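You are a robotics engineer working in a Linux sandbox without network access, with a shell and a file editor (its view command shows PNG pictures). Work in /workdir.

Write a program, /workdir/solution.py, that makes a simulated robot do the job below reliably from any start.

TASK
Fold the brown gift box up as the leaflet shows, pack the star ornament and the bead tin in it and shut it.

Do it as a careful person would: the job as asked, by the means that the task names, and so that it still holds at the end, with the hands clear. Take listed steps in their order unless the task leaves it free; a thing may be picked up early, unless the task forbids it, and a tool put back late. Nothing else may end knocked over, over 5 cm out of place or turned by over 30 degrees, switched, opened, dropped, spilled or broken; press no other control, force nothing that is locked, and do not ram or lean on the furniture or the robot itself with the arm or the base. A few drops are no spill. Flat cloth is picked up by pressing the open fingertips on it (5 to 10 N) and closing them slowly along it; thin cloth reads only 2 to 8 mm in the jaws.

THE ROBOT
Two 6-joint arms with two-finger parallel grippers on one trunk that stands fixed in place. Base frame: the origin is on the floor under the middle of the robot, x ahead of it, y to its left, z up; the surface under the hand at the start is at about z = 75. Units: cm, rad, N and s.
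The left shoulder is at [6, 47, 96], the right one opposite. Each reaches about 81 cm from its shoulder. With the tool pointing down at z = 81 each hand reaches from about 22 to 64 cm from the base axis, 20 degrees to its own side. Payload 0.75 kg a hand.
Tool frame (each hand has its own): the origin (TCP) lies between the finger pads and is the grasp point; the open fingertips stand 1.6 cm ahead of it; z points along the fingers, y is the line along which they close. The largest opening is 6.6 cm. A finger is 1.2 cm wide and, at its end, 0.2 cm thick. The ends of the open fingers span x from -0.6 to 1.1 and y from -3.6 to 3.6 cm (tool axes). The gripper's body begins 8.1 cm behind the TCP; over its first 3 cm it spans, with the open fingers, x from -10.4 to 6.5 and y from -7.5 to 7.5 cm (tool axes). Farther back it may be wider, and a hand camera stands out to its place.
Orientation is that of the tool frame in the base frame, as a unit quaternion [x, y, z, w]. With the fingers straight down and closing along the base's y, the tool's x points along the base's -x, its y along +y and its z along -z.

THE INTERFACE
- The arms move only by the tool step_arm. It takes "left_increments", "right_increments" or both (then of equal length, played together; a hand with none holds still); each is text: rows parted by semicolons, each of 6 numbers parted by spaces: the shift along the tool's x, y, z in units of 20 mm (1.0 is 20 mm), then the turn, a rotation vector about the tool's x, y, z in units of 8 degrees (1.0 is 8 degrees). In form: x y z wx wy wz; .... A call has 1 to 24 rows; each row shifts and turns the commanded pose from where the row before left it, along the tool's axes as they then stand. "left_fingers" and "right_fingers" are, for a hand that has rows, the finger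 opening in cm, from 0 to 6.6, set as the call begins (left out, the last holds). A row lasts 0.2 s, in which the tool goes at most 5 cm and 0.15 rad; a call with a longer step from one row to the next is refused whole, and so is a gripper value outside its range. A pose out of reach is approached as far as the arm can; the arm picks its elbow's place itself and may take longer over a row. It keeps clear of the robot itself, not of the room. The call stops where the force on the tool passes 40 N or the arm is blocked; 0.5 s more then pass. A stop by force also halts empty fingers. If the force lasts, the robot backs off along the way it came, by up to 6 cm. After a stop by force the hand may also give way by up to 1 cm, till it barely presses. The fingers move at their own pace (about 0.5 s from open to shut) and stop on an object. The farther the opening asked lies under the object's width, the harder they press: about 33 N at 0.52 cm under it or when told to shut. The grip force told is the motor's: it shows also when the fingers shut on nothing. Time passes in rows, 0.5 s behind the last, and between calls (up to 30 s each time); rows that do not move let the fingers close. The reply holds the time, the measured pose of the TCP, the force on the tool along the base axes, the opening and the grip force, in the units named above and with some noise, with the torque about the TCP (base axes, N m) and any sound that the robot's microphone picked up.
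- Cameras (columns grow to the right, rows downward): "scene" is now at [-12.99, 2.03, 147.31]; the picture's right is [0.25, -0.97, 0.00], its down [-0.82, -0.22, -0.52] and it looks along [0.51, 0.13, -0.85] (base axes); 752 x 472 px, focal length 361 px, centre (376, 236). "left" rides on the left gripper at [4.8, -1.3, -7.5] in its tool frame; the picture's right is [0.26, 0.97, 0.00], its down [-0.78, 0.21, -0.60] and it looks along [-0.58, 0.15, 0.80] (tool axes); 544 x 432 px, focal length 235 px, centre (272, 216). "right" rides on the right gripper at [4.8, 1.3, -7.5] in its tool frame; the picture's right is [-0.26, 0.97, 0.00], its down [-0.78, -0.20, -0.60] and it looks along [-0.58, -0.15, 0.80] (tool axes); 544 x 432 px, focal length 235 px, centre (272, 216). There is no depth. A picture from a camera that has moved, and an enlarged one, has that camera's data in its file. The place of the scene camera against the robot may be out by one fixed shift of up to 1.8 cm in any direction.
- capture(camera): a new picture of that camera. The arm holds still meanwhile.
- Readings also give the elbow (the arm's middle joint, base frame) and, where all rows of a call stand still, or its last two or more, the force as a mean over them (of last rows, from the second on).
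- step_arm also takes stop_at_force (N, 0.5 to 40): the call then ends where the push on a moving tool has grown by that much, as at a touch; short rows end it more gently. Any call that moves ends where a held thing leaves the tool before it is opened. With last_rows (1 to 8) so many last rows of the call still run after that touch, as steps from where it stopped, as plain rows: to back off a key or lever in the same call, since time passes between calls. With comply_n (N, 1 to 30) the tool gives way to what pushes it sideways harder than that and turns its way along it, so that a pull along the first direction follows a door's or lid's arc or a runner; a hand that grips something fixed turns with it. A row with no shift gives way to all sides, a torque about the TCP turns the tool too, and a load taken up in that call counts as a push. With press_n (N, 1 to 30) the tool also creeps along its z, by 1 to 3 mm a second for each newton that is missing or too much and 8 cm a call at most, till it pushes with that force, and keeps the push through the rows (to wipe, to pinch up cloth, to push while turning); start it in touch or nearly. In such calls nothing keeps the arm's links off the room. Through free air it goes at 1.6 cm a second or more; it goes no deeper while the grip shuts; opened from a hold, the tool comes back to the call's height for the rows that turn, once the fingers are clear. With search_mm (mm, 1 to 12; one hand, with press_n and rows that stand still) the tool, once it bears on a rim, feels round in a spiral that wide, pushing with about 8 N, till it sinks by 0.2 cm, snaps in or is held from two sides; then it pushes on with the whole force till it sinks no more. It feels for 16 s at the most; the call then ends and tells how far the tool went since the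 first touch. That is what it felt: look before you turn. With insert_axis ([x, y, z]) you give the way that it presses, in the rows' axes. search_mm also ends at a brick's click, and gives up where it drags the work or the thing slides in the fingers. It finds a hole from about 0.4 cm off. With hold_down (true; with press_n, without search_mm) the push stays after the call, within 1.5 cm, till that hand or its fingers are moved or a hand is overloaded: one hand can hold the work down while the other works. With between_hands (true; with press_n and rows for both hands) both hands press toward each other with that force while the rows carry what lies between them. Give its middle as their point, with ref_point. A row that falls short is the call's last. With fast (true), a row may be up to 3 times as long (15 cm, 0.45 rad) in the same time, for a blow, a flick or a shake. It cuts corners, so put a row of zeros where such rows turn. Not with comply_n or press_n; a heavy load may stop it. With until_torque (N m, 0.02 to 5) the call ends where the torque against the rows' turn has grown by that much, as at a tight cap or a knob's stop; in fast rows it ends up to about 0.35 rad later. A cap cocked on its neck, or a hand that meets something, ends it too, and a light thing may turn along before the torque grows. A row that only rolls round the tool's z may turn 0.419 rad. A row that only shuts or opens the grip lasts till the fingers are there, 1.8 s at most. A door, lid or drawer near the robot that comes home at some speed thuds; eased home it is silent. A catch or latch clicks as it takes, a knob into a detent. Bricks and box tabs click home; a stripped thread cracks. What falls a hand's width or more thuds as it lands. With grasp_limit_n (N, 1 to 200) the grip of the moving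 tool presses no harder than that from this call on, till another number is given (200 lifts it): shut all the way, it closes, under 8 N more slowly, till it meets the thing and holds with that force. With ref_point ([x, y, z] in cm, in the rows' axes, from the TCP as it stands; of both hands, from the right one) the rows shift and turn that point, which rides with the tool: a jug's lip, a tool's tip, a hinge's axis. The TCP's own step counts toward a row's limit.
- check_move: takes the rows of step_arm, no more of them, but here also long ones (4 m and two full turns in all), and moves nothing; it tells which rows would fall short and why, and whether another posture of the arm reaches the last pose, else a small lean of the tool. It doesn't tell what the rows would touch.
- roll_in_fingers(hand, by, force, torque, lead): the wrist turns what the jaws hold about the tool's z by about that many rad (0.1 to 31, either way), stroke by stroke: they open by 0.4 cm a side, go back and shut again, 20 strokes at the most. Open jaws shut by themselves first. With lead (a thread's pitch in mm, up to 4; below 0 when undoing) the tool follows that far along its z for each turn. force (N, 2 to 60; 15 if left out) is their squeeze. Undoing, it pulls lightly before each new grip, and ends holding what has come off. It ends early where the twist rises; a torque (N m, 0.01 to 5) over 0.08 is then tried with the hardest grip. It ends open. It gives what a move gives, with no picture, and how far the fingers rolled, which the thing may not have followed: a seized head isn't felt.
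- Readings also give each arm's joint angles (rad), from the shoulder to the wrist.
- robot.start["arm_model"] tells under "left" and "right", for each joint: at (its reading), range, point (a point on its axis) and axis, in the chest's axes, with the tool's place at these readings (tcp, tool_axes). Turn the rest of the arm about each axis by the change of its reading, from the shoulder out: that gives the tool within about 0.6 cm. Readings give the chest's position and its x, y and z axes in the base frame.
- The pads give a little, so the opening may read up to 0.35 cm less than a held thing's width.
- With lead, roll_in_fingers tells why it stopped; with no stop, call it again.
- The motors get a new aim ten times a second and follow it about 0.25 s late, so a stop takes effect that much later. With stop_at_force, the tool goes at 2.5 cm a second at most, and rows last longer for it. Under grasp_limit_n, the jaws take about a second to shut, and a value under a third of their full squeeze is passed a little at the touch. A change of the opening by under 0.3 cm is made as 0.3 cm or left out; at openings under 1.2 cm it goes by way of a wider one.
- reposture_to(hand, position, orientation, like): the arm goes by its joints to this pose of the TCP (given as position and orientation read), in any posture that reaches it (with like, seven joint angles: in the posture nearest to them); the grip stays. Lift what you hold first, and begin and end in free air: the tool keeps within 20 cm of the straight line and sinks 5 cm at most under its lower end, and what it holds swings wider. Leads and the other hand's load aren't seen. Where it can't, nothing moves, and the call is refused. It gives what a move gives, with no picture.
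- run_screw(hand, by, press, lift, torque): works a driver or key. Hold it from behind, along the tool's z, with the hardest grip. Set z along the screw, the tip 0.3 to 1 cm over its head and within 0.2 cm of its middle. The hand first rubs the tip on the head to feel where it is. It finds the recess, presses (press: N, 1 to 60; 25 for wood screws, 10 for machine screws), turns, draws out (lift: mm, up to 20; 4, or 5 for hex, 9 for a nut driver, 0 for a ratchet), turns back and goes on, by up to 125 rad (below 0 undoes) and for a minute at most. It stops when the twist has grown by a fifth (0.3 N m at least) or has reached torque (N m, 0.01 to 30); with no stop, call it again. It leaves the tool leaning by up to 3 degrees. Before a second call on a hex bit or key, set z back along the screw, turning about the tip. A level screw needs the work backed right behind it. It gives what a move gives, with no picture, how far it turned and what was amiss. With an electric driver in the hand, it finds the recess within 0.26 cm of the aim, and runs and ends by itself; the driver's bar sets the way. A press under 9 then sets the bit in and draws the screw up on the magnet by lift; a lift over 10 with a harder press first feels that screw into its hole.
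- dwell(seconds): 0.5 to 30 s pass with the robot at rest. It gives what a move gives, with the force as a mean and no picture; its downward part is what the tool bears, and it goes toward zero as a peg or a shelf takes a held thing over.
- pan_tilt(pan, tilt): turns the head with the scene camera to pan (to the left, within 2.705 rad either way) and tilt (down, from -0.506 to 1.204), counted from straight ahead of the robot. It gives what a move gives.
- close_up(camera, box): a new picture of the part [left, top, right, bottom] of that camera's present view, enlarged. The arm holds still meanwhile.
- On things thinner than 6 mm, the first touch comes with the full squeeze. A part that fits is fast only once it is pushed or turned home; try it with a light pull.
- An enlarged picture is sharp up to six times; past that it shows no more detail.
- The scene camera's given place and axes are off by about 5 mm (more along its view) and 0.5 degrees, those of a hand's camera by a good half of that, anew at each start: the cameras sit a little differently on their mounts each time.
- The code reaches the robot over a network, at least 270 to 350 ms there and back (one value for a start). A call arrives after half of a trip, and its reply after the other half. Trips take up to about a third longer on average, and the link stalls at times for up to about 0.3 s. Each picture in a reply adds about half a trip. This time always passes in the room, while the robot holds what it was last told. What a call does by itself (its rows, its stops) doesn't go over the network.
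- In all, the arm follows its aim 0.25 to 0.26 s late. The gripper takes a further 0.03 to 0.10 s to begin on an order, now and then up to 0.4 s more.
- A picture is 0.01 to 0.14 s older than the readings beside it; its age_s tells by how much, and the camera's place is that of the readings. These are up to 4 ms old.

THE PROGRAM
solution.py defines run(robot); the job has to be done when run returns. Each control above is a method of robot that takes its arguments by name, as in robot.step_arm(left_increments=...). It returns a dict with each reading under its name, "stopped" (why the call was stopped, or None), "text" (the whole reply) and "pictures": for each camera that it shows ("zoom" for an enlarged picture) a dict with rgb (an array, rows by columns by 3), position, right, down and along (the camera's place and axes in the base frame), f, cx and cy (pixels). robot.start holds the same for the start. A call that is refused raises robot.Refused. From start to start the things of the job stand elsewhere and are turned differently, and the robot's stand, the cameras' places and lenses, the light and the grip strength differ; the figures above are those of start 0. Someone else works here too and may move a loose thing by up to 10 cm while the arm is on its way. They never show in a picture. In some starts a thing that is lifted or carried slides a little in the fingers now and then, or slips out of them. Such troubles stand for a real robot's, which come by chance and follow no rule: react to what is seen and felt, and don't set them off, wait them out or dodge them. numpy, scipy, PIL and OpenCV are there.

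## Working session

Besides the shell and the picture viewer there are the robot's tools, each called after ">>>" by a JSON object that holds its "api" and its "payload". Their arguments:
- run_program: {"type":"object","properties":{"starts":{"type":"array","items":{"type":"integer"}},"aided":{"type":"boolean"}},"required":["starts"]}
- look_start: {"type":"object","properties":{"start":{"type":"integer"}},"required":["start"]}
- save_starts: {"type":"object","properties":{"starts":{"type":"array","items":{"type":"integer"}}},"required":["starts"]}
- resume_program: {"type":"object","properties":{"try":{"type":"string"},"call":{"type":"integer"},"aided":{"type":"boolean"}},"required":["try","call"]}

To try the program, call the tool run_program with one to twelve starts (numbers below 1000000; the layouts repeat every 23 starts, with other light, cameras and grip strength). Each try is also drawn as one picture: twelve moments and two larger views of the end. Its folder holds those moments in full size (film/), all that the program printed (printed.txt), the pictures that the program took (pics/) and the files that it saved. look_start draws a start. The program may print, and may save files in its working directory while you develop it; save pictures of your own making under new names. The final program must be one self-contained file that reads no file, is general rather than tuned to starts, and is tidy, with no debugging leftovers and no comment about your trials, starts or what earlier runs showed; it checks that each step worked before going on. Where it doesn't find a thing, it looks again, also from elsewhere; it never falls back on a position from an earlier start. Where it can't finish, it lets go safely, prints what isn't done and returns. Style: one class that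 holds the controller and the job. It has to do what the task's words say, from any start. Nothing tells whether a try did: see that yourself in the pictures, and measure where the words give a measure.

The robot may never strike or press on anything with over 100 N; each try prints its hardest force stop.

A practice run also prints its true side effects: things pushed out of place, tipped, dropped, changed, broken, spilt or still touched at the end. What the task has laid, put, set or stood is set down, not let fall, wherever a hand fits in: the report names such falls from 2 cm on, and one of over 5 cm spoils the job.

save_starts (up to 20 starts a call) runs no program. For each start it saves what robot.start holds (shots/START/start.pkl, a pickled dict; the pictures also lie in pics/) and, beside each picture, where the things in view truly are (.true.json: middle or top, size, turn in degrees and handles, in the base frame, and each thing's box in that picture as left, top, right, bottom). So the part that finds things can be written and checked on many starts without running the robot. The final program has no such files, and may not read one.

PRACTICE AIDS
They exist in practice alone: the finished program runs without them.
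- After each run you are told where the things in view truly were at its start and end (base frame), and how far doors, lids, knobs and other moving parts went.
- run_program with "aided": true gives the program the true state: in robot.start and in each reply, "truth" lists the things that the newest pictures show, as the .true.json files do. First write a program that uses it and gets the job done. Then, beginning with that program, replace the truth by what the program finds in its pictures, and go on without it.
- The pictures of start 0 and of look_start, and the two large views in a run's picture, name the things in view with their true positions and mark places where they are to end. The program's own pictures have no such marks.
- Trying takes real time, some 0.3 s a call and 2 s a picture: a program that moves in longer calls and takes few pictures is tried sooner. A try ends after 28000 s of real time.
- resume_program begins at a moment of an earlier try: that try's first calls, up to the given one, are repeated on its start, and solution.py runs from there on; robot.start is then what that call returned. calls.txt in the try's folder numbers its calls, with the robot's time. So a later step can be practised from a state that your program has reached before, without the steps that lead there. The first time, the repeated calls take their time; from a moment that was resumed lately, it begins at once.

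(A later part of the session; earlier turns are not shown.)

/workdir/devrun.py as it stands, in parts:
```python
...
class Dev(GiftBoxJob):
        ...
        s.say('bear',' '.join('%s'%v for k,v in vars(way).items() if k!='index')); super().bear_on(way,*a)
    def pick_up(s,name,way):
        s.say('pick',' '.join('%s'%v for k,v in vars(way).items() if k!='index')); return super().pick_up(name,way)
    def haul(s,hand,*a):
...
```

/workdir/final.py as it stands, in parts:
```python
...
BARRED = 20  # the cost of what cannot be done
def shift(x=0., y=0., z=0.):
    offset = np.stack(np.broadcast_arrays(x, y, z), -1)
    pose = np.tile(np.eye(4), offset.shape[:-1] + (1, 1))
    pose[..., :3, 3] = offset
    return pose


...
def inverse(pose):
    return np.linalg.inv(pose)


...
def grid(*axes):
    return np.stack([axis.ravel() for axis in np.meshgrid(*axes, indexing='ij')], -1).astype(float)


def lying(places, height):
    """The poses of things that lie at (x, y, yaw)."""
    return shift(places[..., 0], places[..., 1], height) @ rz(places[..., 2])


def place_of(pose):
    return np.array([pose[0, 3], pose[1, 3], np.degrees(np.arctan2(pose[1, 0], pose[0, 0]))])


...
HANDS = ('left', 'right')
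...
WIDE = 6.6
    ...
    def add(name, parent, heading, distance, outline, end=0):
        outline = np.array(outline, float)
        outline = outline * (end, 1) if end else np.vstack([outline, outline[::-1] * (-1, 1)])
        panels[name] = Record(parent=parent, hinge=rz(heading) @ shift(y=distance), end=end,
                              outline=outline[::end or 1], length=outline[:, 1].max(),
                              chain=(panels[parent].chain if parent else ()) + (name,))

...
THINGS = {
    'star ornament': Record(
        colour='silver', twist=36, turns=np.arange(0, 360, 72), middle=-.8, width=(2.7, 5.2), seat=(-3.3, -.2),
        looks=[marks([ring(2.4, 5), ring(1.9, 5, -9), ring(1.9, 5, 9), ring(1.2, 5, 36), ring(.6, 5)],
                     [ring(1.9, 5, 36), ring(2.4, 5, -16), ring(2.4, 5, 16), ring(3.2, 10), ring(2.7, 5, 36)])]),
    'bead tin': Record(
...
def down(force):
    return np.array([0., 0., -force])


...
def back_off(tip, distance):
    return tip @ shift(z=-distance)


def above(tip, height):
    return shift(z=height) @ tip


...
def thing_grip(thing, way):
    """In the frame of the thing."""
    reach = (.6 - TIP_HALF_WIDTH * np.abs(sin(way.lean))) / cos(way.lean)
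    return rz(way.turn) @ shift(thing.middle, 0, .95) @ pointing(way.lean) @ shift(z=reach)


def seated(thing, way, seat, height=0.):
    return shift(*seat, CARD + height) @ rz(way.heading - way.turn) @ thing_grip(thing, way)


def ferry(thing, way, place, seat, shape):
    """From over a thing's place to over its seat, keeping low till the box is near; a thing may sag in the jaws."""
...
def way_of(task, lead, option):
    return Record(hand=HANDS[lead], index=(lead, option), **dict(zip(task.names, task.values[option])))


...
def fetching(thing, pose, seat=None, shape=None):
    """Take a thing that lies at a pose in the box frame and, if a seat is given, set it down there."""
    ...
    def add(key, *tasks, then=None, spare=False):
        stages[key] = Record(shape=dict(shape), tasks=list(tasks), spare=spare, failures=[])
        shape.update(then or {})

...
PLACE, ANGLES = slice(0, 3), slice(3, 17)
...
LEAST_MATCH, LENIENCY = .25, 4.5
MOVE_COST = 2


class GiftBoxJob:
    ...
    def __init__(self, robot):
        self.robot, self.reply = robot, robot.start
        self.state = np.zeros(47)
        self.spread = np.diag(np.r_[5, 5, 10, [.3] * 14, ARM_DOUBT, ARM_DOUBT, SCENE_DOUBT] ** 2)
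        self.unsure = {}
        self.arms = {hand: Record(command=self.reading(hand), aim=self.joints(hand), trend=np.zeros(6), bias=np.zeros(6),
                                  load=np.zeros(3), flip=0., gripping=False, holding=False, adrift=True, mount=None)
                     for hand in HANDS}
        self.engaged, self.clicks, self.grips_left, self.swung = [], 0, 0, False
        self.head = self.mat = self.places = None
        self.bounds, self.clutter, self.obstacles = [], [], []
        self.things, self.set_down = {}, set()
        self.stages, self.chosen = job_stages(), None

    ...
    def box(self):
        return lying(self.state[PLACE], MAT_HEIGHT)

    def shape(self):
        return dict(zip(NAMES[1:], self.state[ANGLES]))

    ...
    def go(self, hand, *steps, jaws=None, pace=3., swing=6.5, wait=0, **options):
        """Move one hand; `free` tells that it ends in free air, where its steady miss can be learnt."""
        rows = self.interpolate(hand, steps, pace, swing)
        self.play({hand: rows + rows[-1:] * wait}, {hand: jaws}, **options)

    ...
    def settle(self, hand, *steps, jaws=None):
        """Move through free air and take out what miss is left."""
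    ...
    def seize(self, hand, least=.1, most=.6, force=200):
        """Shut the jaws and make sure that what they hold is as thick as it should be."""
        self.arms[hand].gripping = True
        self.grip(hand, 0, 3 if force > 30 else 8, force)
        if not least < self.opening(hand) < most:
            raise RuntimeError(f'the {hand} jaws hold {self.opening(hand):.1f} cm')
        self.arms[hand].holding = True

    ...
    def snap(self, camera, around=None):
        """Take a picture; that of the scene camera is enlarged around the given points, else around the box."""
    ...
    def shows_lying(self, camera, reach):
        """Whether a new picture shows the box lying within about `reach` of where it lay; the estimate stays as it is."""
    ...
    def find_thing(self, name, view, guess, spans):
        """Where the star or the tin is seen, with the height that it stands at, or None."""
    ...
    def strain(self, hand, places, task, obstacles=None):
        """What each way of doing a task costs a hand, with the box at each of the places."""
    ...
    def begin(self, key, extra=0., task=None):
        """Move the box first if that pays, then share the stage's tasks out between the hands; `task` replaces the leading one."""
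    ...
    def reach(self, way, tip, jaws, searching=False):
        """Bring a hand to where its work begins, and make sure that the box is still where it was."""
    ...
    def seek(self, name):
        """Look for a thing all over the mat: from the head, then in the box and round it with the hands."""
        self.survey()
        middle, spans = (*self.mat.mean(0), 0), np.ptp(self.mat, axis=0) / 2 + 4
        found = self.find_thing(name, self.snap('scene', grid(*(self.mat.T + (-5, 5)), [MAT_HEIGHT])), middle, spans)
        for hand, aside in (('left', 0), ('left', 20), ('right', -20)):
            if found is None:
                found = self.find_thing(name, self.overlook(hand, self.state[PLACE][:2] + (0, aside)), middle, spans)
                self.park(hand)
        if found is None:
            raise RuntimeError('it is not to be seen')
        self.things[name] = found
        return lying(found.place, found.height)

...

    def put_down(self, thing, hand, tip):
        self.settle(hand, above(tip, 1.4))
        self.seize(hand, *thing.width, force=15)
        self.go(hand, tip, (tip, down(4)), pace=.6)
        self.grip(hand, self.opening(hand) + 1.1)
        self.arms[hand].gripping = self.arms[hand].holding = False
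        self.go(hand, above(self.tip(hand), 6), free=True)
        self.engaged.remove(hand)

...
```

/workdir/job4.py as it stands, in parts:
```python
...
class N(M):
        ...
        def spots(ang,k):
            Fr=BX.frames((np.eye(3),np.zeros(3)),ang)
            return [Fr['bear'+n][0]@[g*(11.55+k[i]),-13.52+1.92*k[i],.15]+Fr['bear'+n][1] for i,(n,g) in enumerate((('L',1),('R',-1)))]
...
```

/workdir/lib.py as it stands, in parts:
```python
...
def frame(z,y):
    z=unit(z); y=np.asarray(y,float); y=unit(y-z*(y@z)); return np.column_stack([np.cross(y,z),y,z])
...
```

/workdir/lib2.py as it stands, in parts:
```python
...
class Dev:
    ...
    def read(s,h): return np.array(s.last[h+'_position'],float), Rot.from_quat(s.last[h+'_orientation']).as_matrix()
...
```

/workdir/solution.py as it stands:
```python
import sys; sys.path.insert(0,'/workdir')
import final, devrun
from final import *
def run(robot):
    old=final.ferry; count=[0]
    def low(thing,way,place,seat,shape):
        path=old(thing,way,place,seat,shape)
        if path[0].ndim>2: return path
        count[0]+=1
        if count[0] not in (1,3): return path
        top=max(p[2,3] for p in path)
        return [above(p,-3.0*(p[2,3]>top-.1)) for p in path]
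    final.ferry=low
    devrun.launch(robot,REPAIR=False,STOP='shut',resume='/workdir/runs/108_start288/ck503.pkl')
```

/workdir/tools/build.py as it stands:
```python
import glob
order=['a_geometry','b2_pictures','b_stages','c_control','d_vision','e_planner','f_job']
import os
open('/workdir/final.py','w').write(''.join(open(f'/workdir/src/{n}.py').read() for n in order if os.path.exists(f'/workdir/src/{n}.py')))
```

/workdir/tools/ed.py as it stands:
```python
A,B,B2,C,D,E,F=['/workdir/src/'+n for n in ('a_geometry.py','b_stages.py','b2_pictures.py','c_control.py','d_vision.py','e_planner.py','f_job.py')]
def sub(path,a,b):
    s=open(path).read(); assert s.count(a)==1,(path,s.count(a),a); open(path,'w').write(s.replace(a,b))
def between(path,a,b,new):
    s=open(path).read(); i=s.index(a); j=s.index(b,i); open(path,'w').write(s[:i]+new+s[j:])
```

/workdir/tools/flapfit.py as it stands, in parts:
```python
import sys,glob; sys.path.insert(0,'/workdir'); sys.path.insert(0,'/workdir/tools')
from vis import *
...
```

```bash
cd /workdir; python - <<'EOF'
import sys; sys.path.insert(0,'/workdir/tools')
from ed import *
s=open(F).read()
a=s.index("        self.things[name] = found\n        return lying(")
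b=s.index("    def put_down(self")
new='''        self.note(name, found)
        return found

    def pose_of(self, found):
        """The pose of a sighted thing in the box frame."""
        return inverse(self.box()) @ lying(found.place, found.height)

    def note(self, name, found):
        """A thing in the box goes where the box goes, so its spot is kept in the box frame."""
        self.spots[name] = self.pose_of(found)[:2, 3] if found else NOWHERE

    def unpacked(self, name):
        """What a thing lacks of being packed; one that has fallen into the box is worth two tries at setting it down."""
        return BARRED if np.abs(self.spots[name]).max() > 6 else 3 * (name not in self.set_down)

    def pack(self, name):
        """Take a thing to a free seat in the box; if the box is no longer there on arrival, put the thing back."""
        thing, found = THINGS[name], self.seek(name)
        if not self.unpacked(name):
            return
        self.set_down.discard(name)
        effort = [self.strain(hand, self.state[None, PLACE], fetching(thing, self.pose_of(found)), self.bounds).min() for hand in HANDS]
        self.begin(('seat', name), np.array(effort)[:, None])
        found, (other,) = self.seek(name), THINGS.keys() - {name}
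        seats = np.vstack([thing.seat, grid((-3.5, 3.5), (-3.4, 3))])
        seat = seats[np.minimum(np.linalg.norm(seats - self.spots[other], axis=1), 5.8).argmax()]
        fetch = fetching(thing, self.pose_of(found), seat, self.shape())
        costs = np.vstack([self.strain(hand, self.state[None, PLACE], fetch, self.bounds) for hand in HANDS])
        way = way_of(fetch, *np.unravel_index(costs.argmin(), costs.shape))
        source = self.pick_up(name, found, way)
        path = ferry(thing, way, place_of(source), seat, self.shape())
        self.go(way.hand, *path, pace=2.2)
        if not self.shows_lying('scene', .5):
            self.go(way.hand, *path[::-1], pace=2.2)
            self.put_down(thing, way.hand, source @ thing_grip(thing, way))
            raise RuntimeError('the box has moved')
        self.put_down(thing, way.hand, seated(thing, way, seat))
        self.set_down.add(name)
        self.note(name, self.find_thing(name, self.snap(way.hand), place_of(self.box() @ shift(*seat)), (4, 4)))

    def pick_up(self, name, found, way):
        """Close in on a thing by the hand's own camera and lift it; gives the pose that it had in the box frame."""
        thing, hand = THINGS[name], way.hand
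        grip = thing_grip(thing, way)
        self.reach(way, back_off(self.pose_of(found) @ grip, 7), WIDE)
        for _ in range(2):
            before, found = found, self.find_thing(name, self.snap(hand), found.place, (11, 11))
            if found is None or np.linalg.norm((found.place - before.place)[:2]) > 2.5:
                raise RuntimeError('it has moved')
            self.settle(hand, above(self.pose_of(found) @ grip, 2.6))
        for height in (0, 1.5):
            self.go(hand, above(self.pose_of(found) @ grip, height), pace=1.2)
            self.seize(hand, *thing.width, force=15)
        return self.pose_of(found)

'''
s=s[:a]+new+s[b:]
open(F,'w').write(s)
sub(C,"self.things, self.set_down = {}, set()","self.spots, self.set_down = dict.fromkeys(THINGS, NOWHERE), set()")
sub(C,"MOVE_COST = 2\n","MOVE_COST = 2\nNOWHERE = np.full(2, 99.)\n")
sub('/workdir/devrun.py',"    def pick_up(s,name,way):","    def pick_up(s,name,found,way):")
sub('/workdir/devrun.py',"return super().pick_up(name,way)","return super().pick_up(name,found,way)")
EOF
python tools/build.py; grep -n "self.things\|self.spot(" final.py; python -m pyflakes final.py 2>&1 | head; awk 'length>140' final.py | wc -l
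```

```text
python3.13: No module named pyflakes
1
```

>>> {"api": "resume_program", "payload": {"try": "108_start288", "call": 503, "aided": true}}

```text
start 288: the program ran to its end; ended at 1469 s after 142 calls; force stops 0; side effects: none; picture: runs/117_start288/film.png
truly, at the start (base frame, cm): brown gift box middle [42.5, 2.8, 75.1], turned 151.0 degrees; star ornament middle [40.2, 30.5, 76.4], turned -80.0 degrees; brown gift box inside top [42.4, 2.7, 75.3], turned 151.0 degrees; bead tin middle [49.5, 30.5, 76.4], turned -90.0 degrees; brown gift box back wall middle [37.3, -6.6, 75.1], turned to -0.0 degrees (shut 90.0, open 0.0); brown gift box right back ear middle [28.4, -1.6, 75.1], turned to 0.0 degrees (shut 90.0, open 0.0); folded yellow t-shirt middle [40.0, 46.5, 78.1], turned -89.0 degrees; brown gift box right side middle [33.5, 7.7, 75.1], turned to -0.0 degrees (shut 90.0, open 0.0); folded red t-shirt middle [41.0, 46.9, 76.0], turned -91.0 degrees; brown gift box lid middle [32.4, -15.5, 75.1], turned to 0.0 degrees (shut 90.0, open 0.0); brown gift box right lid wing middle [24.2, -11.4, 75.1], turned to 0.0 degrees (shut 90.0, open 0.0); brown gift box left back ear middle [46.3, -11.4, 75.1], turned to 0.0 degrees (shut 90.0, open 0.0); ornament board middle [45.0, 30.5, 75.3], turned -90.0 degrees; brown gift box left side middle [51.4, -2.0, 75.1], turned to -0.0 degrees (shut 90.0, open 0.0); brown gift box front wall middle [47.6, 12.3, 75.1], turned to -0.0 degrees (shut 90.0, open 0.0); brown gift box left lid wing middle [40.3, -20.2, 75.1], turned to 0.0 degrees (shut 90.0, open 0.0)
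truly, at the end (base frame, cm): brown gift box middle [43.6, 10.2, 75.1], turned 173.0 degrees; star ornament middle [39.8, 10.5, 76.1], turned -55.0 degrees; brown gift box inside top [43.6, 10.1, 75.3], turned 173.0 degrees; bead tin middle [47.0, 9.8, 76.1], turned -31.0 degrees; folded yellow t-shirt middle [40.0, 46.5, 78.1], turned -89.0 degrees; paint dabber middle [39.0, -34.5, 78.9], turned 90.0 degrees; folded red t-shirt middle [41.0, 46.9, 76.0], turned -91.0 degrees; ornament board middle [45.0, 30.5, 75.3], turned -90.0 degrees; orange beaker middle [49.0, -36.0, 77.3], turned 90.0 degrees; brown gift box lid flap middle [41.1, -9.2, 92.6], turned to 65.6 degrees (shut 90.0, open 0.0); brown gift box wall top middle [44.6, 18.0, 80.3], turned to 86.6 degrees (shut 90.0, open 0.0); brown gift box front wall middle [44.7, 18.3, 77.7], turned to 89.5 degrees (shut 90.0, open 0.0); brown gift box inner wall middle [44.6, 17.6, 77.8], turned to 92.6 degrees (shut 90.0, open 0.0); brown gift box right side middle [36.1, 11.2, 77.7], turned to 90.5 degrees (shut 90.0, open 0.0); brown gift box right lid wing middle [34.6, -3.8, 85.8], turned to 90.6 degrees (shut 90.0, open 0.0); brown gift box lid middle [41.5, -6.2, 84.4], turned to 23.5 degrees (shut 90.0, open 0.0)
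truly, parts that move: brown gift box back wall turns from 90 (shut) to 0 (open) degrees: -0 at the start, -0 to 34.5 on the way, 33.7 at the end; brown gift box right back ear turns from 90 (shut) to 0 (open) degrees: 0 at the start, 0 to 86.5 on the way, 86.3 at the end; brown gift box right side turns from 90 (shut) to 0 (open) degrees: -0 at the start, -0 to 90.5 on the way, 90.5 at the end; brown gift box lid turns from 90 (shut) to 0 (open) degrees: 0 at the start, 0 to 23.5 on the way, 23.5 at the end; brown gift box right lid wing turns from 90 (shut) to 0 (open) degrees: 0 at the start, 0 to 90.6 on the way, 90.6 at the end; brown gift box left back ear turns from 90 (shut) to 0 (open) degrees: 0 at the start, 0 to 87 on the way, 86.8 at the end; brown gift box left side turns from 90 (shut) to 0 (open) degrees: -0 at the start, -0 to 90.9 on the way, 90.8 at the end; brown gift box front wall turns from 90 (shut) to 0 (open) degrees: -0 at the start, -0 to 90 on the way, 89.5 at the end
Trying to pack the star ornament: the box has moved.
Trying to pack the bead tin: stopped in row 5 (left hand): the held thing left the tool; the commanded pose is now the measured one.
Not done: shut the lid
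[645 1468s] END real 206
```

```bash
cd /workdir; d=$(ls -td runs/* | head -1); echo $d; grep -v "  move\| fit " $d/log.txt | cut -c1-200
```

```text
runs/117_start288
[503 1204s] GOAL pack the star ornament lack 20 real 56
[505 1204s] thing 1 star ornament scene (array([ 40.2,  30.2, -28. ]), np.float64(75.6), 0.81) ([40.2, 30.5, 76.4], -80.0, 0)
[514 1255s] haul left [37.5 -5.8 23.3] -> [41.5  7.5  7.5]
[518 1263s] BEGIN seat star ornament [41.4  7.6  7.5] cost 0.1 ['left 0 0 150 180']
[520 1263s] thing 2 star ornament scene (array([ 40.1,  30.3, -25. ]), np.float64(75.6), 0.83) ([40.2, 30.5, 76.4], -80.0, 0)
[520 1263s] pick left 144.0 0.0 150.0 180.0
[524 1269s] thing 3 star ornament left (array([ 40.3,  30.7, -25. ]), np.float64(75.6), 1.0) ([40.2, 30.5, 76.4], -80.0, 0)
[526 1272s] thing 4 star ornament left (array([ 40.5,  30.5, -25. ]), np.float64(75.6), 1.0) ([40.2, 30.5, 76.4], -80.0, 0)
[533 1288s] lying seat star ornament scene False 0.05 of 248 [42.3 -3.1 18. ] 0
[539 1301s] TROUBLE pack the star ornament the box has moved @ ['pack']
[543 1306s] GOAL pack the star ornament lack 20 real 112
[545 1306s] thing 5 star ornament scene (array([ 40.3,  30.5, -24. ]), np.float64(75.6), 0.82) ([40.4, 30.5, 76.4], -79.0, 0)
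[555 1328s] haul left [42.3 -3.  18.3] -> [43.5 10.5 -7.5]
[559 1336s] BEGIN seat star ornament [43.6 10.3 -7.3] cost 0.7 ['left 0 0 0 0']
[561 1336s] thing 6 star ornament scene (array([ 40.3,  30.5, -25. ]), np.float64(75.6), 0.84) ([40.4, 30.5, 76.4], -79.0, 0)
[561 1336s] pick left 144.0 0.0 150.0 180.0
[565 1342s] thing 7 star ornament left (array([ 40.5,  30.7, -25. ]), np.float64(75.6), 1.0) ([40.4, 30.5, 76.4], -79.0, 0)
[569 1348s] thing 8 star ornament left (array([ 40.6,  30.6, -26. ]), np.float64(75.6), 0.99) ([40.4, 30.5, 76.4], -79.0, 0)
[577 1364s] lying seat star ornament scene True 0.91 of 258 [43.6 10.2 -7. ] 0
[585 1377s] thing 9 star ornament left (array([40. , 10.5, -2.3]), 75.3, 1.0) ([39.8, 10.5, 76.1], -55.0, 0)
[588 1383s] GOAL pack the bead tin lack 20 real 157
[590 1383s] thing 10 bead tin scene (array([49.3, 30.4,  0. ]), np.float64(75.6), 0.84) ([49.5, 30.5, 76.4], -90.0, 0)
[590 1383s] BEGIN seat bead tin [43.6 10.3 -7.3] cost 0.1 ['left 0 0 0 0']
[592 1383s] thing 11 bead tin scene (array([49.3, 30.4,  0. ]), np.float64(75.6), 0.84) ([49.5, 30.5, 76.4], -90.0, 0)
[592 1383s] pick left 140.0 0.0 180.0 180.0
[596 1391s] thing 12 bead tin left (array([49.3, 30.6,  0. ]), np.float64(75.6), 1.0) ([49.5, 30.5, 76.4], -90.0, 0)
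[598 1394s] thing 13 bead tin left (array([49.3, 30.6,  0. ]), np.float64(75.6), 1.0) ([49.5, 30.5, 76.4], -90.0, 0)
[606 1409s] TEXT stopped in row 5 (left hand): the held thing left the tool; the commanded pose is now the measured one
[606 1409s] TROUBLE pack the bead tin stopped in row 5 (left hand): the held thing left the tool; the commanded pose is now the measured one @ ['pack', 'go', 'play', 'play', 'send', 'send']
[610 1417s] anchor left moved [-0.1  0.2 -0.2] bias [ 1.3  3.2 11.7  0.3 -5.2  3.5]
[611 1418s] anchor right moved [-0.  -0.  -0.1] bias [ 2.  14.2  2.9 -2.4  5.7  0.6]
[612 1418s] GOAL pack the bead tin lack 20 real 177
[614 1418s] thing 14 bead tin scene (array([49.2, 27.7,  0. ]), np.float64(75.6), 0.85) ([49.5, 27.7, 76.4], -83.0, 0)
[614 1418s] BEGIN seat bead tin [43.6 10.3 -7.3] cost 1.6 ['left 0 0 180 180']
[616 1418s] thing 15 bead tin scene (array([49.2, 27.7,  0. ]), np.float64(75.6), 0.85) ([49.5, 27.7, 76.4], -83.0, 0)
[616 1418s] pick left 120.0 0.0 180.0 180.0
[620 1426s] thing 16 bead tin left (array([49.2, 27.9,  0. ]), np.float64(75.6), 1.0) ([49.5, 27.7, 76.4], -83.0, 0)
[625 1433s] thing 17 bead tin left (array([49.3, 28. ,  0. ]), np.float64(75.6), 1.0) ([49.5, 27.7, 76.4], -83.0, 0)
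[633 1448s] lying seat bead tin scene True 0.91 of 265 [43.6 10.2 -7. ] 0
[642 1462s] thing 18 bead tin left (array([46.9,  9.9, -7.2]), 75.3, 1.0) ([47.0, 9.8, 76.1], -31.0, 0)
[645 1468s] END real 206
```

```bash
cd /workdir; awk 'length>136 {print FILENAME": "FNR": "length}' final.py; awk 'length>136' final.py; python - <<'EOF'
import sys; sys.path.insert(0,'/workdir/tools')
from ed import *
sub(F,'''        effort = [self.strain(hand, self.state[None, PLACE], fetching(thing, self.pose_of(found)), self.bounds).min() for hand in HANDS]
''','''        fetch = fetching(thing, self.pose_of(found))
        effort = [self.strain(hand, self.state[None, PLACE], fetch, self.bounds).min() for hand in HANDS]
''')
EOF
python tools/build.py; python -c "import final"; cp final.py solution.py; cp final.py old/final_118.py; rm -rf old/src_118; cp -r src old/src_118; grep -n "open(\|pickle\|truth\|import " solution.py
```

```text
final.py: 745: 138
final.py: 775: 144
final.py: 1852: 138
final.py: 2066: 137
final.py: 2075: 137
    add(('curl',), task(lambda way: [back_off(inner_grip(way, CURL[0]), 4.4)] + [inner_grip(way, k) for k in CURL[:3]], plain, **choices),
    add(('shut',), task(lambda way: [back_off(lid_push(way, 37, 13, 11.5, 18, gap=1.2), 2.5)] + [lid_push(way, *k) for k in SWING[1::2]], plain,
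            self.go_together({presser.hand: [(above(spot, -.4), down(force))] * 6, way.hand: [(above(grip, -depth), down(17))]}, pace=.15)
        self.go_together({way.hand: [(tucking(way, 'lid', 80, 0, 12.94, 60), down(2)), (tucking(way, 'lid', 81, 0, 12.94, 75), down(3))],
        self.go(way.hand, (tucking(way, 'lid', 82, 0, 12.8, 90), down(2)), (level, down(3)), (level, down(12)), pace=.5, swing=3, wait=6)
8:import re
9:from functools import partial
10:from types import SimpleNamespace as Record
12:import cv2
13:import numpy as np
14:from scipy.spatial.distance import cdist
15:from scipy.spatial.transform import Rotation
2078:    def reopen(self):
2089:            return self.reopen() if self.angle('back', 'lid') > 135 else self.fold_flap()
```

>>> {"api": "run_program", "payload": {"starts": [298,299,300,301,302,303,304,305,306,307,308,320]}}

```text
start 298: the program ran to its end; ended at 1435 s after 671 calls; force stops 0; side effects: none; picture: runs/118_start298/film.png
truly, at the start (base frame, cm): brown gift box middle [43.1, -4.7, 75.1], turned -145.0 degrees; star ornament middle [42.8, 23.8, 76.4], turned -95.0 degrees; brown gift box inside top [43.2, -4.8, 75.3], turned -145.0 degrees; bead tin middle [51.8, 21.5, 76.4], turned -105.0 degrees; brown gift box right side middle [34.7, -10.6, 75.1], turned to -0.0 degrees (shut 90.0, open 0.0); brown gift box right front ear middle [28.5, -1.8, 75.1], turned to -0.0 degrees (shut 90.0, open 0.0); brown gift box front wall middle [36.9, 4.1, 75.1], turned to -0.0 degrees (shut 90.0, open 0.0); brown gift box wall top middle [35.2, 6.4, 75.1], turned to -0.0 degrees (shut 90.0, open 0.0); brown gift box right back ear middle [40.9, -19.3, 75.1], turned to 0.0 degrees (shut 90.0, open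 0.0); brown gift box inner wall middle [33.6, 8.7, 75.1], turned to 0.0 degrees (shut 90.0, open 0.0); brown gift box back wall middle [49.3, -13.4, 75.1], turned to -0.0 degrees (shut 90.0, open 0.0); folded yellow t-shirt middle [40.0, 41.5, 78.1], turned -89.0 degrees; brown gift box left side middle [51.4, 1.2, 75.1], turned to -0.0 degrees (shut 90.0, open 0.0); ornament board middle [47.4, 22.7, 75.3], turned -105.0 degrees; brown gift box left front ear middle [45.2, 10.0, 75.1], turned to -0.0 degrees (shut 90.0, open 0.0); folded red t-shirt middle [41.0, 42.0, 76.0], turned -91.0 degrees
truly, at the end (base frame, cm): brown gift box middle [36.7, 4.4, 75.1], turned -172.0 degrees; brown gift box inside top [36.7, 4.2, 75.3], turned -172.0 degrees; paint dabber middle [39.0, -39.5, 78.9], turned 90.0 degrees; folded yellow t-shirt middle [40.0, 41.5, 78.1], turned -89.0 degrees; folded red t-shirt middle [41.0, 42.0, 76.0], turned -91.0 degrees; orange beaker middle [49.0, -41.0, 77.3], turned 90.0 degrees; brown gift box wall top middle [35.5, 12.2, 80.2], turned to 92.1 degrees (shut 90.0, open 0.0); brown gift box front wall middle [35.4, 12.5, 77.7], turned to 89.5 degrees (shut 90.0, open 0.0); ornament board middle [47.4, 22.7, 75.3], turned -105.0 degrees; brown gift box inner wall middle [35.6, 11.8, 77.7], turned to 87.1 degrees (shut 90.0, open 0.0); brown gift box lid flap middle [35.6, 11.4, 77.6], turned to 85.4 degrees (shut 90.0, open 0.0)
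truly, parts that move: brown gift box right side turns from 90 (shut) to 0 (open) degrees: -0 at the start, -0 to 138.1 on the way, 89.7 at the end; brown gift box right front ear turns from 90 (shut) to 0 (open) degrees: -0 at the start, -4.7 to 147.7 on the way, 89.6 at the end; brown gift box front wall turns from 90 (shut) to 0 (open) degrees: -0 at the start, -1.3 to 90.6 on the way, 89.5 at the end; brown gift box wall top turns from 90 (shut) to 0 (open) degrees: -0 at the start, -0.2 to 93.2 on the way, 92.1 at the end; brown gift box right back ear turns from 90 (shut) to 0 (open) degrees: 0 at the start, -4.9 to 144.8 on the way, 89.4 at the end; brown gift box inner wall turns from 90 (shut) to 0 (open) degrees: 0 at the start, 0 to 136.6 on the way, 87.1 at the end; brown gift box back wall turns from 90 (shut) to 0 (open) degrees: -0 at the start, -1.6 to 90.5 on the way, 87.6 at the end; brown gift box left side turns from 90 (shut) to 0 (open) degrees: -0 at the start, -0 to 131.8 on the way, 89.7 at the end
Trying to fold the right side up: the box has moved.
The box is folded, packed and shut.

start 299: the program ran to its end; ended at 1595 s after 710 calls; force stops 0; side effects: none; picture: runs/118_start299/film.png
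truly, at the start (base frame, cm): brown gift box middle [42.7, -3.7, 75.1], turned 168.0 degrees; star ornament middle [35.1, 19.8, 76.4], turned -58.0 degrees; brown gift box inside top [42.7, -3.9, 75.3], turned 168.0 degrees; bead tin middle [43.7, 23.2, 76.4], turned -68.0 degrees; brown gift box right side middle [32.7, -1.6, 75.1], turned to -0.0 degrees (shut 90.0, open 0.0); brown gift box right back ear middle [30.6, -12.1, 75.1], turned to 0.0 degrees (shut 90.0, open 0.0); folded yellow t-shirt middle [40.0, 41.5, 78.1], turned -89.0 degrees; brown gift box back wall middle [40.5, -14.2, 75.1], turned to -0.0 degrees (shut 90.0, open 0.0); folded red t-shirt middle [41.0, 42.0, 76.0], turned -91.0 degrees; brown gift box right front ear middle [35.0, 8.9, 75.1], turned to -0.0 degrees (shut 90.0, open 0.0); brown gift box front wall middle [44.9, 6.8, 75.1], turned to -0.0 degrees (shut 90.0, open 0.0); brown gift box right lid wing middle [29.4, -22.6, 75.1], turned to 0.0 degrees (shut 90.0, open 0.0); brown gift box left side middle [52.7, -5.8, 75.1], turned to -0.0 degrees (shut 90.0, open 0.0); brown gift box lid middle [38.4, -24.2, 75.1], turned to 0.0 degrees (shut 90.0, open 0.0); brown gift box left back ear middle [50.5, -16.3, 75.1], turned to 0.0 degrees (shut 90.0, open 0.0); brown gift box wall top middle [45.5, 9.6, 75.1], turned to -0.0 degrees (shut 90.0, open 0.0)
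truly, at the end (base frame, cm): brown gift box middle [36.9, 2.7, 75.1], turned -165.0 degrees; brown gift box inside top [37.0, 2.5, 75.3], turned -165.0 degrees; folded yellow t-shirt middle [40.0, 41.5, 78.1], turned -89.0 degrees; paint dabber middle [39.0, -39.5, 78.9], turned 90.0 degrees; folded red t-shirt middle [41.0, 42.0, 76.0], turned -91.0 degrees; orange beaker middle [49.0, -41.0, 77.3], turned 90.0 degrees; ornament board middle [39.5, 21.6, 75.3], turned -68.0 degrees; brown gift box wall top middle [34.9, 10.3, 80.3], turned to 90.2 degrees (shut 90.0, open 0.0); brown gift box front wall middle [34.8, 10.6, 77.7], turned to 89.4 degrees (shut 90.0, open 0.0); brown gift box right front ear middle [30.3, 9.1, 77.7], turned to 89.6 degrees (shut 90.0, open 0.0); brown gift box inner wall middle [35.0, 9.9, 77.7], turned to 89.0 degrees (shut 90.0, open 0.0); brown gift box lid flap middle [35.1, 9.5, 77.9], turned to 86.3 degrees (shut 90.0, open 0.0)
truly, parts that move: brown gift box right side turns from 90 (shut) to 0 (open) degrees: -0 at the start, -0 to 138.8 on the way, 89.4 at the end; brown gift box right back ear turns from 90 (shut) to 0 (open) degrees: 0 at the start, -6.1 to 146.9 on the way, 89.4 at the end; brown gift box back wall turns from 90 (shut) to 0 (open) degrees: -0 at the start, -1.2 to 90.5 on the way, 87.6 at the end; brown gift box right front ear turns from 90 (shut) to 0 (open) degrees: -0 at the start, -5.9 to 147.1 on the way, 89.6 at the end; brown gift box front wall turns from 90 (shut) to 0 (open) degrees: -0 at the start, -2 to 90.6 on the way, 89.4 at the end; brown gift box right lid wing turns from 90 (shut) to 0 (open) degrees: 0 at the start, 0 to 152.6 on the way, 89.4 at the end; brown gift box left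 side turns from 90 (shut) to 0 (open) degrees: -0 at the start, -0 to 137.7 on the way, 90.3 at the end; brown gift box lid turns from 90 (shut) to 0 (open) degrees: 0 at the start, -0.7 to 93.5 on the way, 93.5 at the end
The box is folded, packed and shut.

start 300: the program ran to its end; ended at 1521 s after 693 calls; force stops 0; side effects: none; picture: runs/118_start300/film.png
truly, at the start (base frame, cm): brown gift box middle [50.9, -16.5, 75.1], turned -176.0 degrees; star ornament middle [41.8, 10.1, 76.4], turned -79.0 degrees; brown gift box inside top [50.9, -16.6, 75.3], turned -176.0 degrees; bead tin middle [51.1, 10.3, 76.4], turned -89.0 degrees; brown gift box right back ear middle [41.4, -27.8, 75.1], turned to 0.0 degrees (shut 90.0, open 0.0); brown gift box right side middle [40.7, -17.1, 75.1], turned to -0.0 degrees (shut 90.0, open 0.0); brown gift box back wall middle [51.6, -27.2, 75.1], turned to -0.0 degrees (shut 90.0, open 0.0); brown gift box right lid wing middle [43.2, -38.3, 75.1], turned to 0.0 degrees (shut 90.0, open 0.0); brown gift box lid middle [52.3, -37.3, 75.1], turned to 0.0 degrees (shut 90.0, open 0.0); ornament board middle [46.6, 10.2, 75.3], turned -89.0 degrees; folded yellow t-shirt middle [45.0, 26.5, 78.1], turned -89.0 degrees; brown gift box right front ear middle [40.0, -6.4, 75.1], turned to -0.0 degrees (shut 90.0, open 0.0); brown gift box left back ear middle [61.8, -26.4, 75.1], turned to 0.0 degrees (shut 90.0, open 0.0); brown gift box inner wall middle [49.8, 0.0, 75.1], turned to 0.0 degrees (shut 90.0, open 0.0); brown gift box front wall middle [50.2, -5.7, 75.1], turned to -0.0 degrees (shut 90.0, open 0.0); brown gift box left side middle [61.1, -15.8, 75.1], turned to -0.0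 degrees (shut 90.0, open 0.0)
truly, at the end (base frame, cm): brown gift box middle [40.1, -4.8, 75.1], turned -179.0 degrees; brown gift box inside top [40.1, -5.0, 75.3], turned -179.0 degrees; paint dabber middle [44.0, -54.5, 78.9], turned 90.0 degrees; folded yellow t-shirt middle [45.0, 26.5, 78.1], turned -89.0 degrees; folded red t-shirt middle [46.0, 26.9, 76.0], turned -91.0 degrees; brown gift box right back ear middle [35.4, -12.7, 77.7], turned to 89.5 degrees (shut 90.0, open 0.0); orange beaker middle [54.0, -56.0, 77.3], turned 90.0 degrees; brown gift box back wall middle [40.2, -13.1, 77.7], turned to 87.5 degrees (shut 90.0, open 0.0)
truly, parts that move: brown gift box right back ear turns from 90 (shut) to 0 (open) degrees: 0 at the start, 0 to 147.5 on the way, 89.5 at the end; brown gift box right side turns from 90 (shut) to 0 (open) degrees: -0 at the start, -0 to 132.6 on the way, 90 at the end; brown gift box back wall turns from 90 (shut) to 0 (open) degrees: -0 at the start, -1.8 to 90.5 on the way, 87.5 at the end; brown gift box right lid wing turns from 90 (shut) to 0 (open) degrees: 0 at the start, 0 to 153.9 on the way, 91.5 at the end; brown gift box lid turns from 90 (shut) to 0 (open) degrees: 0 at the start, -1.1 to 92.7 on the way, 92.7 at the end; brown gift box right front ear turns from 90 (shut) to 0 (open) degrees: -0 at the start, -1.6 to 143.6 on the way, 89.6 at the end; brown gift box left back ear turns from 90 (shut) to 0 (open) degrees: 0 at the start, 0 to 147.9 on the way, 89.4 at the end; brown gift box inner wall turns from 90 (shut) to 0 (open) degrees: 0 at the start, 0 to 131.8 on the way, 88.2 at the end
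The box is folded, packed and shut.

start 301: the program ran to its end; ended at 1581 s after 709 calls; force stops 0; side effects: none; picture: runs/118_start301/film.png
truly, at the start (base frame, cm): brown gift box middle [44.9, -12.9, 75.1], turned -170.0 degrees; star ornament middle [35.8, 12.6, 76.4], turned -78.0 degrees; brown gift box inside top [45.0, -13.1, 75.3], turned -170.0 degrees; bead tin middle [45.1, 12.9, 76.4], turned -88.0 degrees; brown gift box right side middle [34.8, -14.6, 75.1], turned to -0.0 degrees (shut 90.0, open 0.0); brown gift box right back ear middle [36.6, -25.1, 75.1], turned to 0.0 degrees (shut 90.0, open 0.0); brown gift box back wall middle [46.7, -23.5, 75.1], turned to -0.0 degrees (shut 90.0, open 0.0); brown gift box right front ear middle [33.1, -4.0, 75.1], turned to -0.0 degrees (shut 90.0, open 0.0); brown gift box right lid wing middle [39.4, -35.4, 75.1], turned to 0.0 degrees (shut 90.0, open 0.0); brown gift box front wall middle [43.1, -2.3, 75.1], turned to -0.0 degrees (shut 90.0, open 0.0); ornament board middle [40.6, 12.8, 75.3], turned -88.0 degrees; brown gift box lid middle [48.4, -33.5, 75.1], turned to 0.0 degrees (shut 90.0, open 0.0); brown gift box inner wall middle [42.2, 3.4, 75.1], turned to 0.0 degrees (shut 90.0, open 0.0); brown gift box left side middle [55.0, -11.2, 75.1], turned to -0.0 degrees (shut 90.0, open 0.0); brown gift box left back ear middle [56.7, -21.7, 75.1], turned to 0.0 degrees (shut 90.0, open 0.0); brown gift box wall top middle [42.7, 0.5, 75.1], turned to -0.0 degrees (shut 90.0, open 0.0)
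truly, at the end (base frame, cm): brown gift box middle [38.0, -5.4, 75.1], turned -170.0 degrees; brown gift box inside top [38.1, -5.5, 75.3], turned -170.0 degrees; paint dabber middle [39.0, -49.5, 78.9], turned 90.0 degrees; folded yellow t-shirt middle [40.0, 31.5, 78.1], turned -89.0 degrees; folded red t-shirt middle [41.0, 32.0, 76.0], turned -91.0 degrees; orange beaker middle [49.0, -51.0, 77.3], turned 90.0 degrees; brown gift box right back ear middle [34.6, -13.9, 77.7], turned to 89.4 degrees (shut 90.0, open 0.0); brown gift box back wall middle [39.4, -13.5, 77.7], turned to 87.6 degrees (shut 90.0, open 0.0); ornament board middle [40.6, 12.8, 75.3], turned -88.0 degrees; brown gift box right lid wing middle [31.0, -7.0, 78.2], turned to 88.8 degrees (shut 90.0, open 0.0); brown gift box right side middle [30.5, -6.7, 77.7], turned to 89.5 degrees (shut 90.0, open 0.0)
truly, parts that move: brown gift box right side turns from 90 (shut) to 0 (open) degrees: -0 at the start, -0 to 133.7 on the way, 89.5 at the end; brown gift box right back ear turns from 90 (shut) to 0 (open) degrees: 0 at the start, -0.1 to 147.7 on the way, 89.4 at the end; brown gift box back wall turns from 90 (shut) to 0 (open) degrees: -0 at the start, -2.1 to 90.5 on the way, 87.6 at the end; brown gift box right front ear turns from 90 (shut) to 0 (open) degrees: -0 at the start, -2.1 to 145.9 on the way, 89.6 at the end; brown gift box right lid wing turns from 90 (shut) to 0 (open) degrees: 0 at the start, -0.1 to 151.8 on the way, 88.8 at the end; brown gift box front wall turns from 90 (shut) to 0 (open) degrees: -0 at the start, -2 to 90.6 on the way, 89.4 at the end; brown gift box lid turns from 90 (shut) to 0 (open) degrees: 0 at the start, -0.7 to 93.3 on the way, 93.3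 at the end; brown gift box inner wall turns from 90 (shut) to 0 (open) degrees: 0 at the start, -0.8 to 125.9 on the way, 87.3 at the end
The box is folded, packed and shut.

start 302: the program ran to its end; ended at 1571 s after 727 calls; force stops 0; side effects: none; picture: runs/118_start302/film.png
truly, at the start (base frame, cm): brown gift box middle [41.7, -22.1, 75.1], turned -147.0 degrees; star ornament middle [38.1, 6.4, 76.4], turned -69.0 degrees; brown gift box inside top [41.8, -22.3, 75.3], turned -147.0 degrees; bead tin middle [47.2, 8.3, 76.4], turned -79.0 degrees; brown gift box right back ear middle [39.1, -36.6, 75.1], turned to 0.0 degrees (shut 90.0, open 0.0); brown gift box back wall middle [47.6, -31.1, 75.1], turned to -0.0 degrees (shut 90.0, open 0.0); brown gift box right side middle [33.2, -27.7, 75.1], turned to -0.0 degrees (shut 90.0, open 0.0); brown gift box right lid wing middle [45.8, -44.9, 75.1], turned to 0.0 degrees (shut 90.0, open 0.0); brown gift box lid middle [53.2, -39.6, 75.1], turned to 0.0 degrees (shut 90.0, open 0.0); brown gift box left back ear middle [56.1, -25.4, 75.1], turned to 0.0 degrees (shut 90.0, open 0.0); paint dabber middle [39.0, -54.5, 78.9], turned 90.0 degrees; brown gift box left side middle [50.3, -16.5, 75.1], turned to -0.0 degrees (shut 90.0, open 0.0); brown gift box right front ear middle [27.3, -18.7, 75.1], turned to -0.0 degrees (shut 90.0, open 0.0); brown gift box front wall middle [35.9, -13.1, 75.1], turned to -0.0 degrees (shut 90.0, open 0.0); brown gift box left lid wing middle [61.1, -34.8, 75.1], turned to 0.0 degrees (shut 90.0, open 0.0); brown gift box wall top middle [34.3, -10.7, 75.1], turned to -0.0 degrees (shut 90.0, open 0.0)
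truly, at the end (base frame, cm): brown gift box middle [34.8, -8.5, 75.1], turned 180.0 degrees; brown gift box inside top [34.8, -8.6, 75.3], turned 180.0 degrees; paint dabber middle [39.0, -54.5, 78.9], turned 90.0 degrees; folded yellow t-shirt middle [40.0, 26.5, 78.1], turned -89.0 degrees; folded red t-shirt middle [41.0, 26.9, 76.0], turned -91.0 degrees; brown gift box right back ear middle [30.0, -16.3, 77.7], turned to 89.4 degrees (shut 90.0, open 0.0); brown gift box back wall middle [34.8, -16.7, 77.7], turned to 87.6 degrees (shut 90.0, open 0.0); orange beaker middle [49.0, -56.0, 77.3], turned 90.0 degrees; brown gift box lid middle [34.8, -9.2, 80.1], turned to 93.3 degrees (shut 90.0, open 0.0); brown gift box right lid wing middle [27.6, -8.8, 78.2], turned to 89.2 degrees (shut 90.0, open 0.0); brown gift box right side middle [27.2, -8.4, 77.7], turned to 89.7 degrees (shut 90.0, open 0.0)
truly, parts that move: brown gift box right back ear turns from 90 (shut) to 0 (open) degrees: 0 at the start, -1.3 to 148.7 on the way, 89.4 at the end; brown gift box back wall turns from 90 (shut) to 0 (open) degrees: -0 at the start, -1.4 to 90.5 on the way, 87.6 at the end; brown gift box right side turns from 90 (shut) to 0 (open) degrees: -0 at the start, -0 to 134.9 on the way, 89.7 at the end; brown gift box right lid wing turns from 90 (shut) to 0 (open) degrees: 0 at the start, 0 to 152 on the way, 89.2 at the end; brown gift box lid turns from 90 (shut) to 0 (open) degrees: 0 at the start, -0.6 to 93.3 on the way, 93.3 at the end; brown gift box left back ear turns from 90 (shut) to 0 (open) degrees: 0 at the start, -2.3 to 148.7 on the way, 89.5 at the end; brown gift box left side turns from 90 (shut) to 0 (open) degrees: -0 at the start, -0 to 136.2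 on the way, 90.1 at the end; brown gift box right front ear turns from 90 (shut) to 0 (open) degrees: -0 at the start, -1.4 to 145.3 on the way, 89.6 at the end
The box is folded, packed and shut.

start 303: the program ran to its end; ended at 1490 s after 670 calls; force stops 0; side effects: none; picture: runs/118_start303/film.png
truly, at the start (base frame, cm): brown gift box middle [43.4, -6.1, 75.1], turned 166.0 degrees; star ornament middle [37.6, 19.4, 76.4], turned -81.0 degrees; brown gift box inside top [43.4, -6.3, 75.3], turned 166.0 degrees; bead tin middle [46.8, 19.3, 76.4], turned -91.0 degrees; folded yellow t-shirt middle [40.0, 36.5, 78.1], turned -89.0 degrees; brown gift box right back ear middle [30.9, -14.0, 75.1], turned to 0.0 degrees (shut 90.0, open 0.0); brown gift box right side middle [33.5, -3.7, 75.1], turned to -0.0 degrees (shut 90.0, open 0.0); brown gift box back wall middle [40.8, -16.5, 75.1], turned to -0.0 degrees (shut 90.0, open 0.0); folded red t-shirt middle [41.0, 37.0, 76.0], turned -91.0 degrees; brown gift box right lid wing middle [29.4, -24.5, 75.1], turned to 0.0 degrees (shut 90.0, open 0.0); brown gift box lid middle [38.4, -26.4, 75.1], turned to 0.0 degrees (shut 90.0, open 0.0); ornament board middle [42.3, 19.4, 75.3], turned -91.0 degrees; brown gift box right front ear middle [36.1, 6.8, 75.1], turned to -0.0 degrees (shut 90.0, open 0.0); brown gift box left back ear middle [50.7, -18.9, 75.1], turned to 0.0 degrees (shut 90.0, open 0.0); brown gift box front wall middle [46.0, 4.3, 75.1], turned to -0.0 degrees (shut 90.0, open 0.0); brown gift box left side middle [53.3, -8.6, 75.1], turned to -0.0 degrees (shut 90.0, open 0.0)
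truly, at the end (base frame, cm): brown gift box middle [35.8, -1.5, 75.1], turned -180.0 degrees; brown gift box inside top [35.8, -1.7, 75.3], turned -180.0 degrees; paint dabber middle [39.0, -44.5, 78.9], turned 90.0 degrees; folded yellow t-shirt middle [40.0, 36.5, 78.1], turned -89.0 degrees; folded red t-shirt middle [41.0, 37.0, 76.0], turned -91.0 degrees; orange beaker middle [49.0, -46.0, 77.3], turned 90.0 degrees; ornament board middle [42.3, 19.4, 75.3], turned -91.0 degrees; brown gift box back wall middle [35.8, -9.8, 77.7], turned to 87.5 degrees (shut 90.0, open 0.0); brown gift box wall top middle [35.8, 6.3, 80.2], turned to 91.7 degrees (shut 90.0, open 0.0)
truly, parts that move: brown gift box right back ear turns from 90 (shut) to 0 (open) degrees: 0 at the start, -4.1 to 147.6 on the way, 89.4 at the end; brown gift box right side turns from 90 (shut) to 0 (open) degrees: -0 at the start, -0 to 137.6 on the way, 89.6 at the end; brown gift box back wall turns from 90 (shut) to 0 (open) degrees: -0 at the start, -1.9 to 90.5 on the way, 87.5 at the end; brown gift box right lid wing turns from 90 (shut) to 0 (open) degrees: 0 at the start, 0 to 150.7 on the way, 88 at the end; brown gift box lid turns from 90 (shut) to 0 (open) degrees: 0 at the start, -0.8 to 92.8 on the way, 92.8 at the end; brown gift box right front ear turns from 90 (shut) to 0 (open) degrees: -0 at the start, -4 to 146.1 on the way, 89.6 at the end; brown gift box left back ear turns from 90 (shut) to 0 (open) degrees: 0 at the start, -1.9 to 147.5 on the way, 89.4 at the end; brown gift box front wall turns from 90 (shut) to 0 (open) degrees: -0 at the start, -1.1 to 90.6 on the way, 89.4 at the end
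The box is folded, packed and shut.

start 304: the program ran to its end; ended at 1468 s after 675 calls; force stops 0; side effects: none; picture: runs/118_start304/film.png
truly, at the start (base frame, cm): brown gift box middle [45.4, -0.1, 75.1], turned 172.0 degrees; star ornament middle [35.3, 29.1, 76.4], turned -75.0 degrees; brown gift box inside top [45.4, -0.2, 75.3], turned 172.0 degrees; bead tin middle [44.5, 30.0, 76.4], turned -85.0 degrees; folded yellow t-shirt middle [40.0, 46.5, 78.1], turned -89.0 degrees; brown gift box right back ear middle [33.7, -9.1, 75.1], turned to 0.0 degrees (shut 90.0, open 0.0); brown gift box right side middle [35.3, 1.4, 75.1], turned to -0.0 degrees (shut 90.0, open 0.0); folded red t-shirt middle [41.0, 47.0, 76.0], turned -91.0 degrees; brown gift box back wall middle [43.8, -10.7, 75.1], turned to -0.0 degrees (shut 90.0, open 0.0); ornament board middle [40.0, 29.6, 75.3], turned -85.0 degrees; brown gift box right lid wing middle [33.2, -19.7, 75.1], turned to 0.0 degrees (shut 90.0, open 0.0); brown gift box right front ear middle [36.9, 12.1, 75.1], turned to -0.0 degrees (shut 90.0, open 0.0); brown gift box lid middle [42.3, -20.8, 75.1], turned to 0.0 degrees (shut 90.0, open 0.0); brown gift box front wall middle [47.0, 10.6, 75.1], turned to -0.0 degrees (shut 90.0, open 0.0); brown gift box left back ear middle [53.9, -12.1, 75.1], turned to 0.0 degrees (shut 90.0, open 0.0); brown gift box left side middle [55.5, -1.5, 75.1], turned to -0.0 degrees (shut 90.0, open 0.0)
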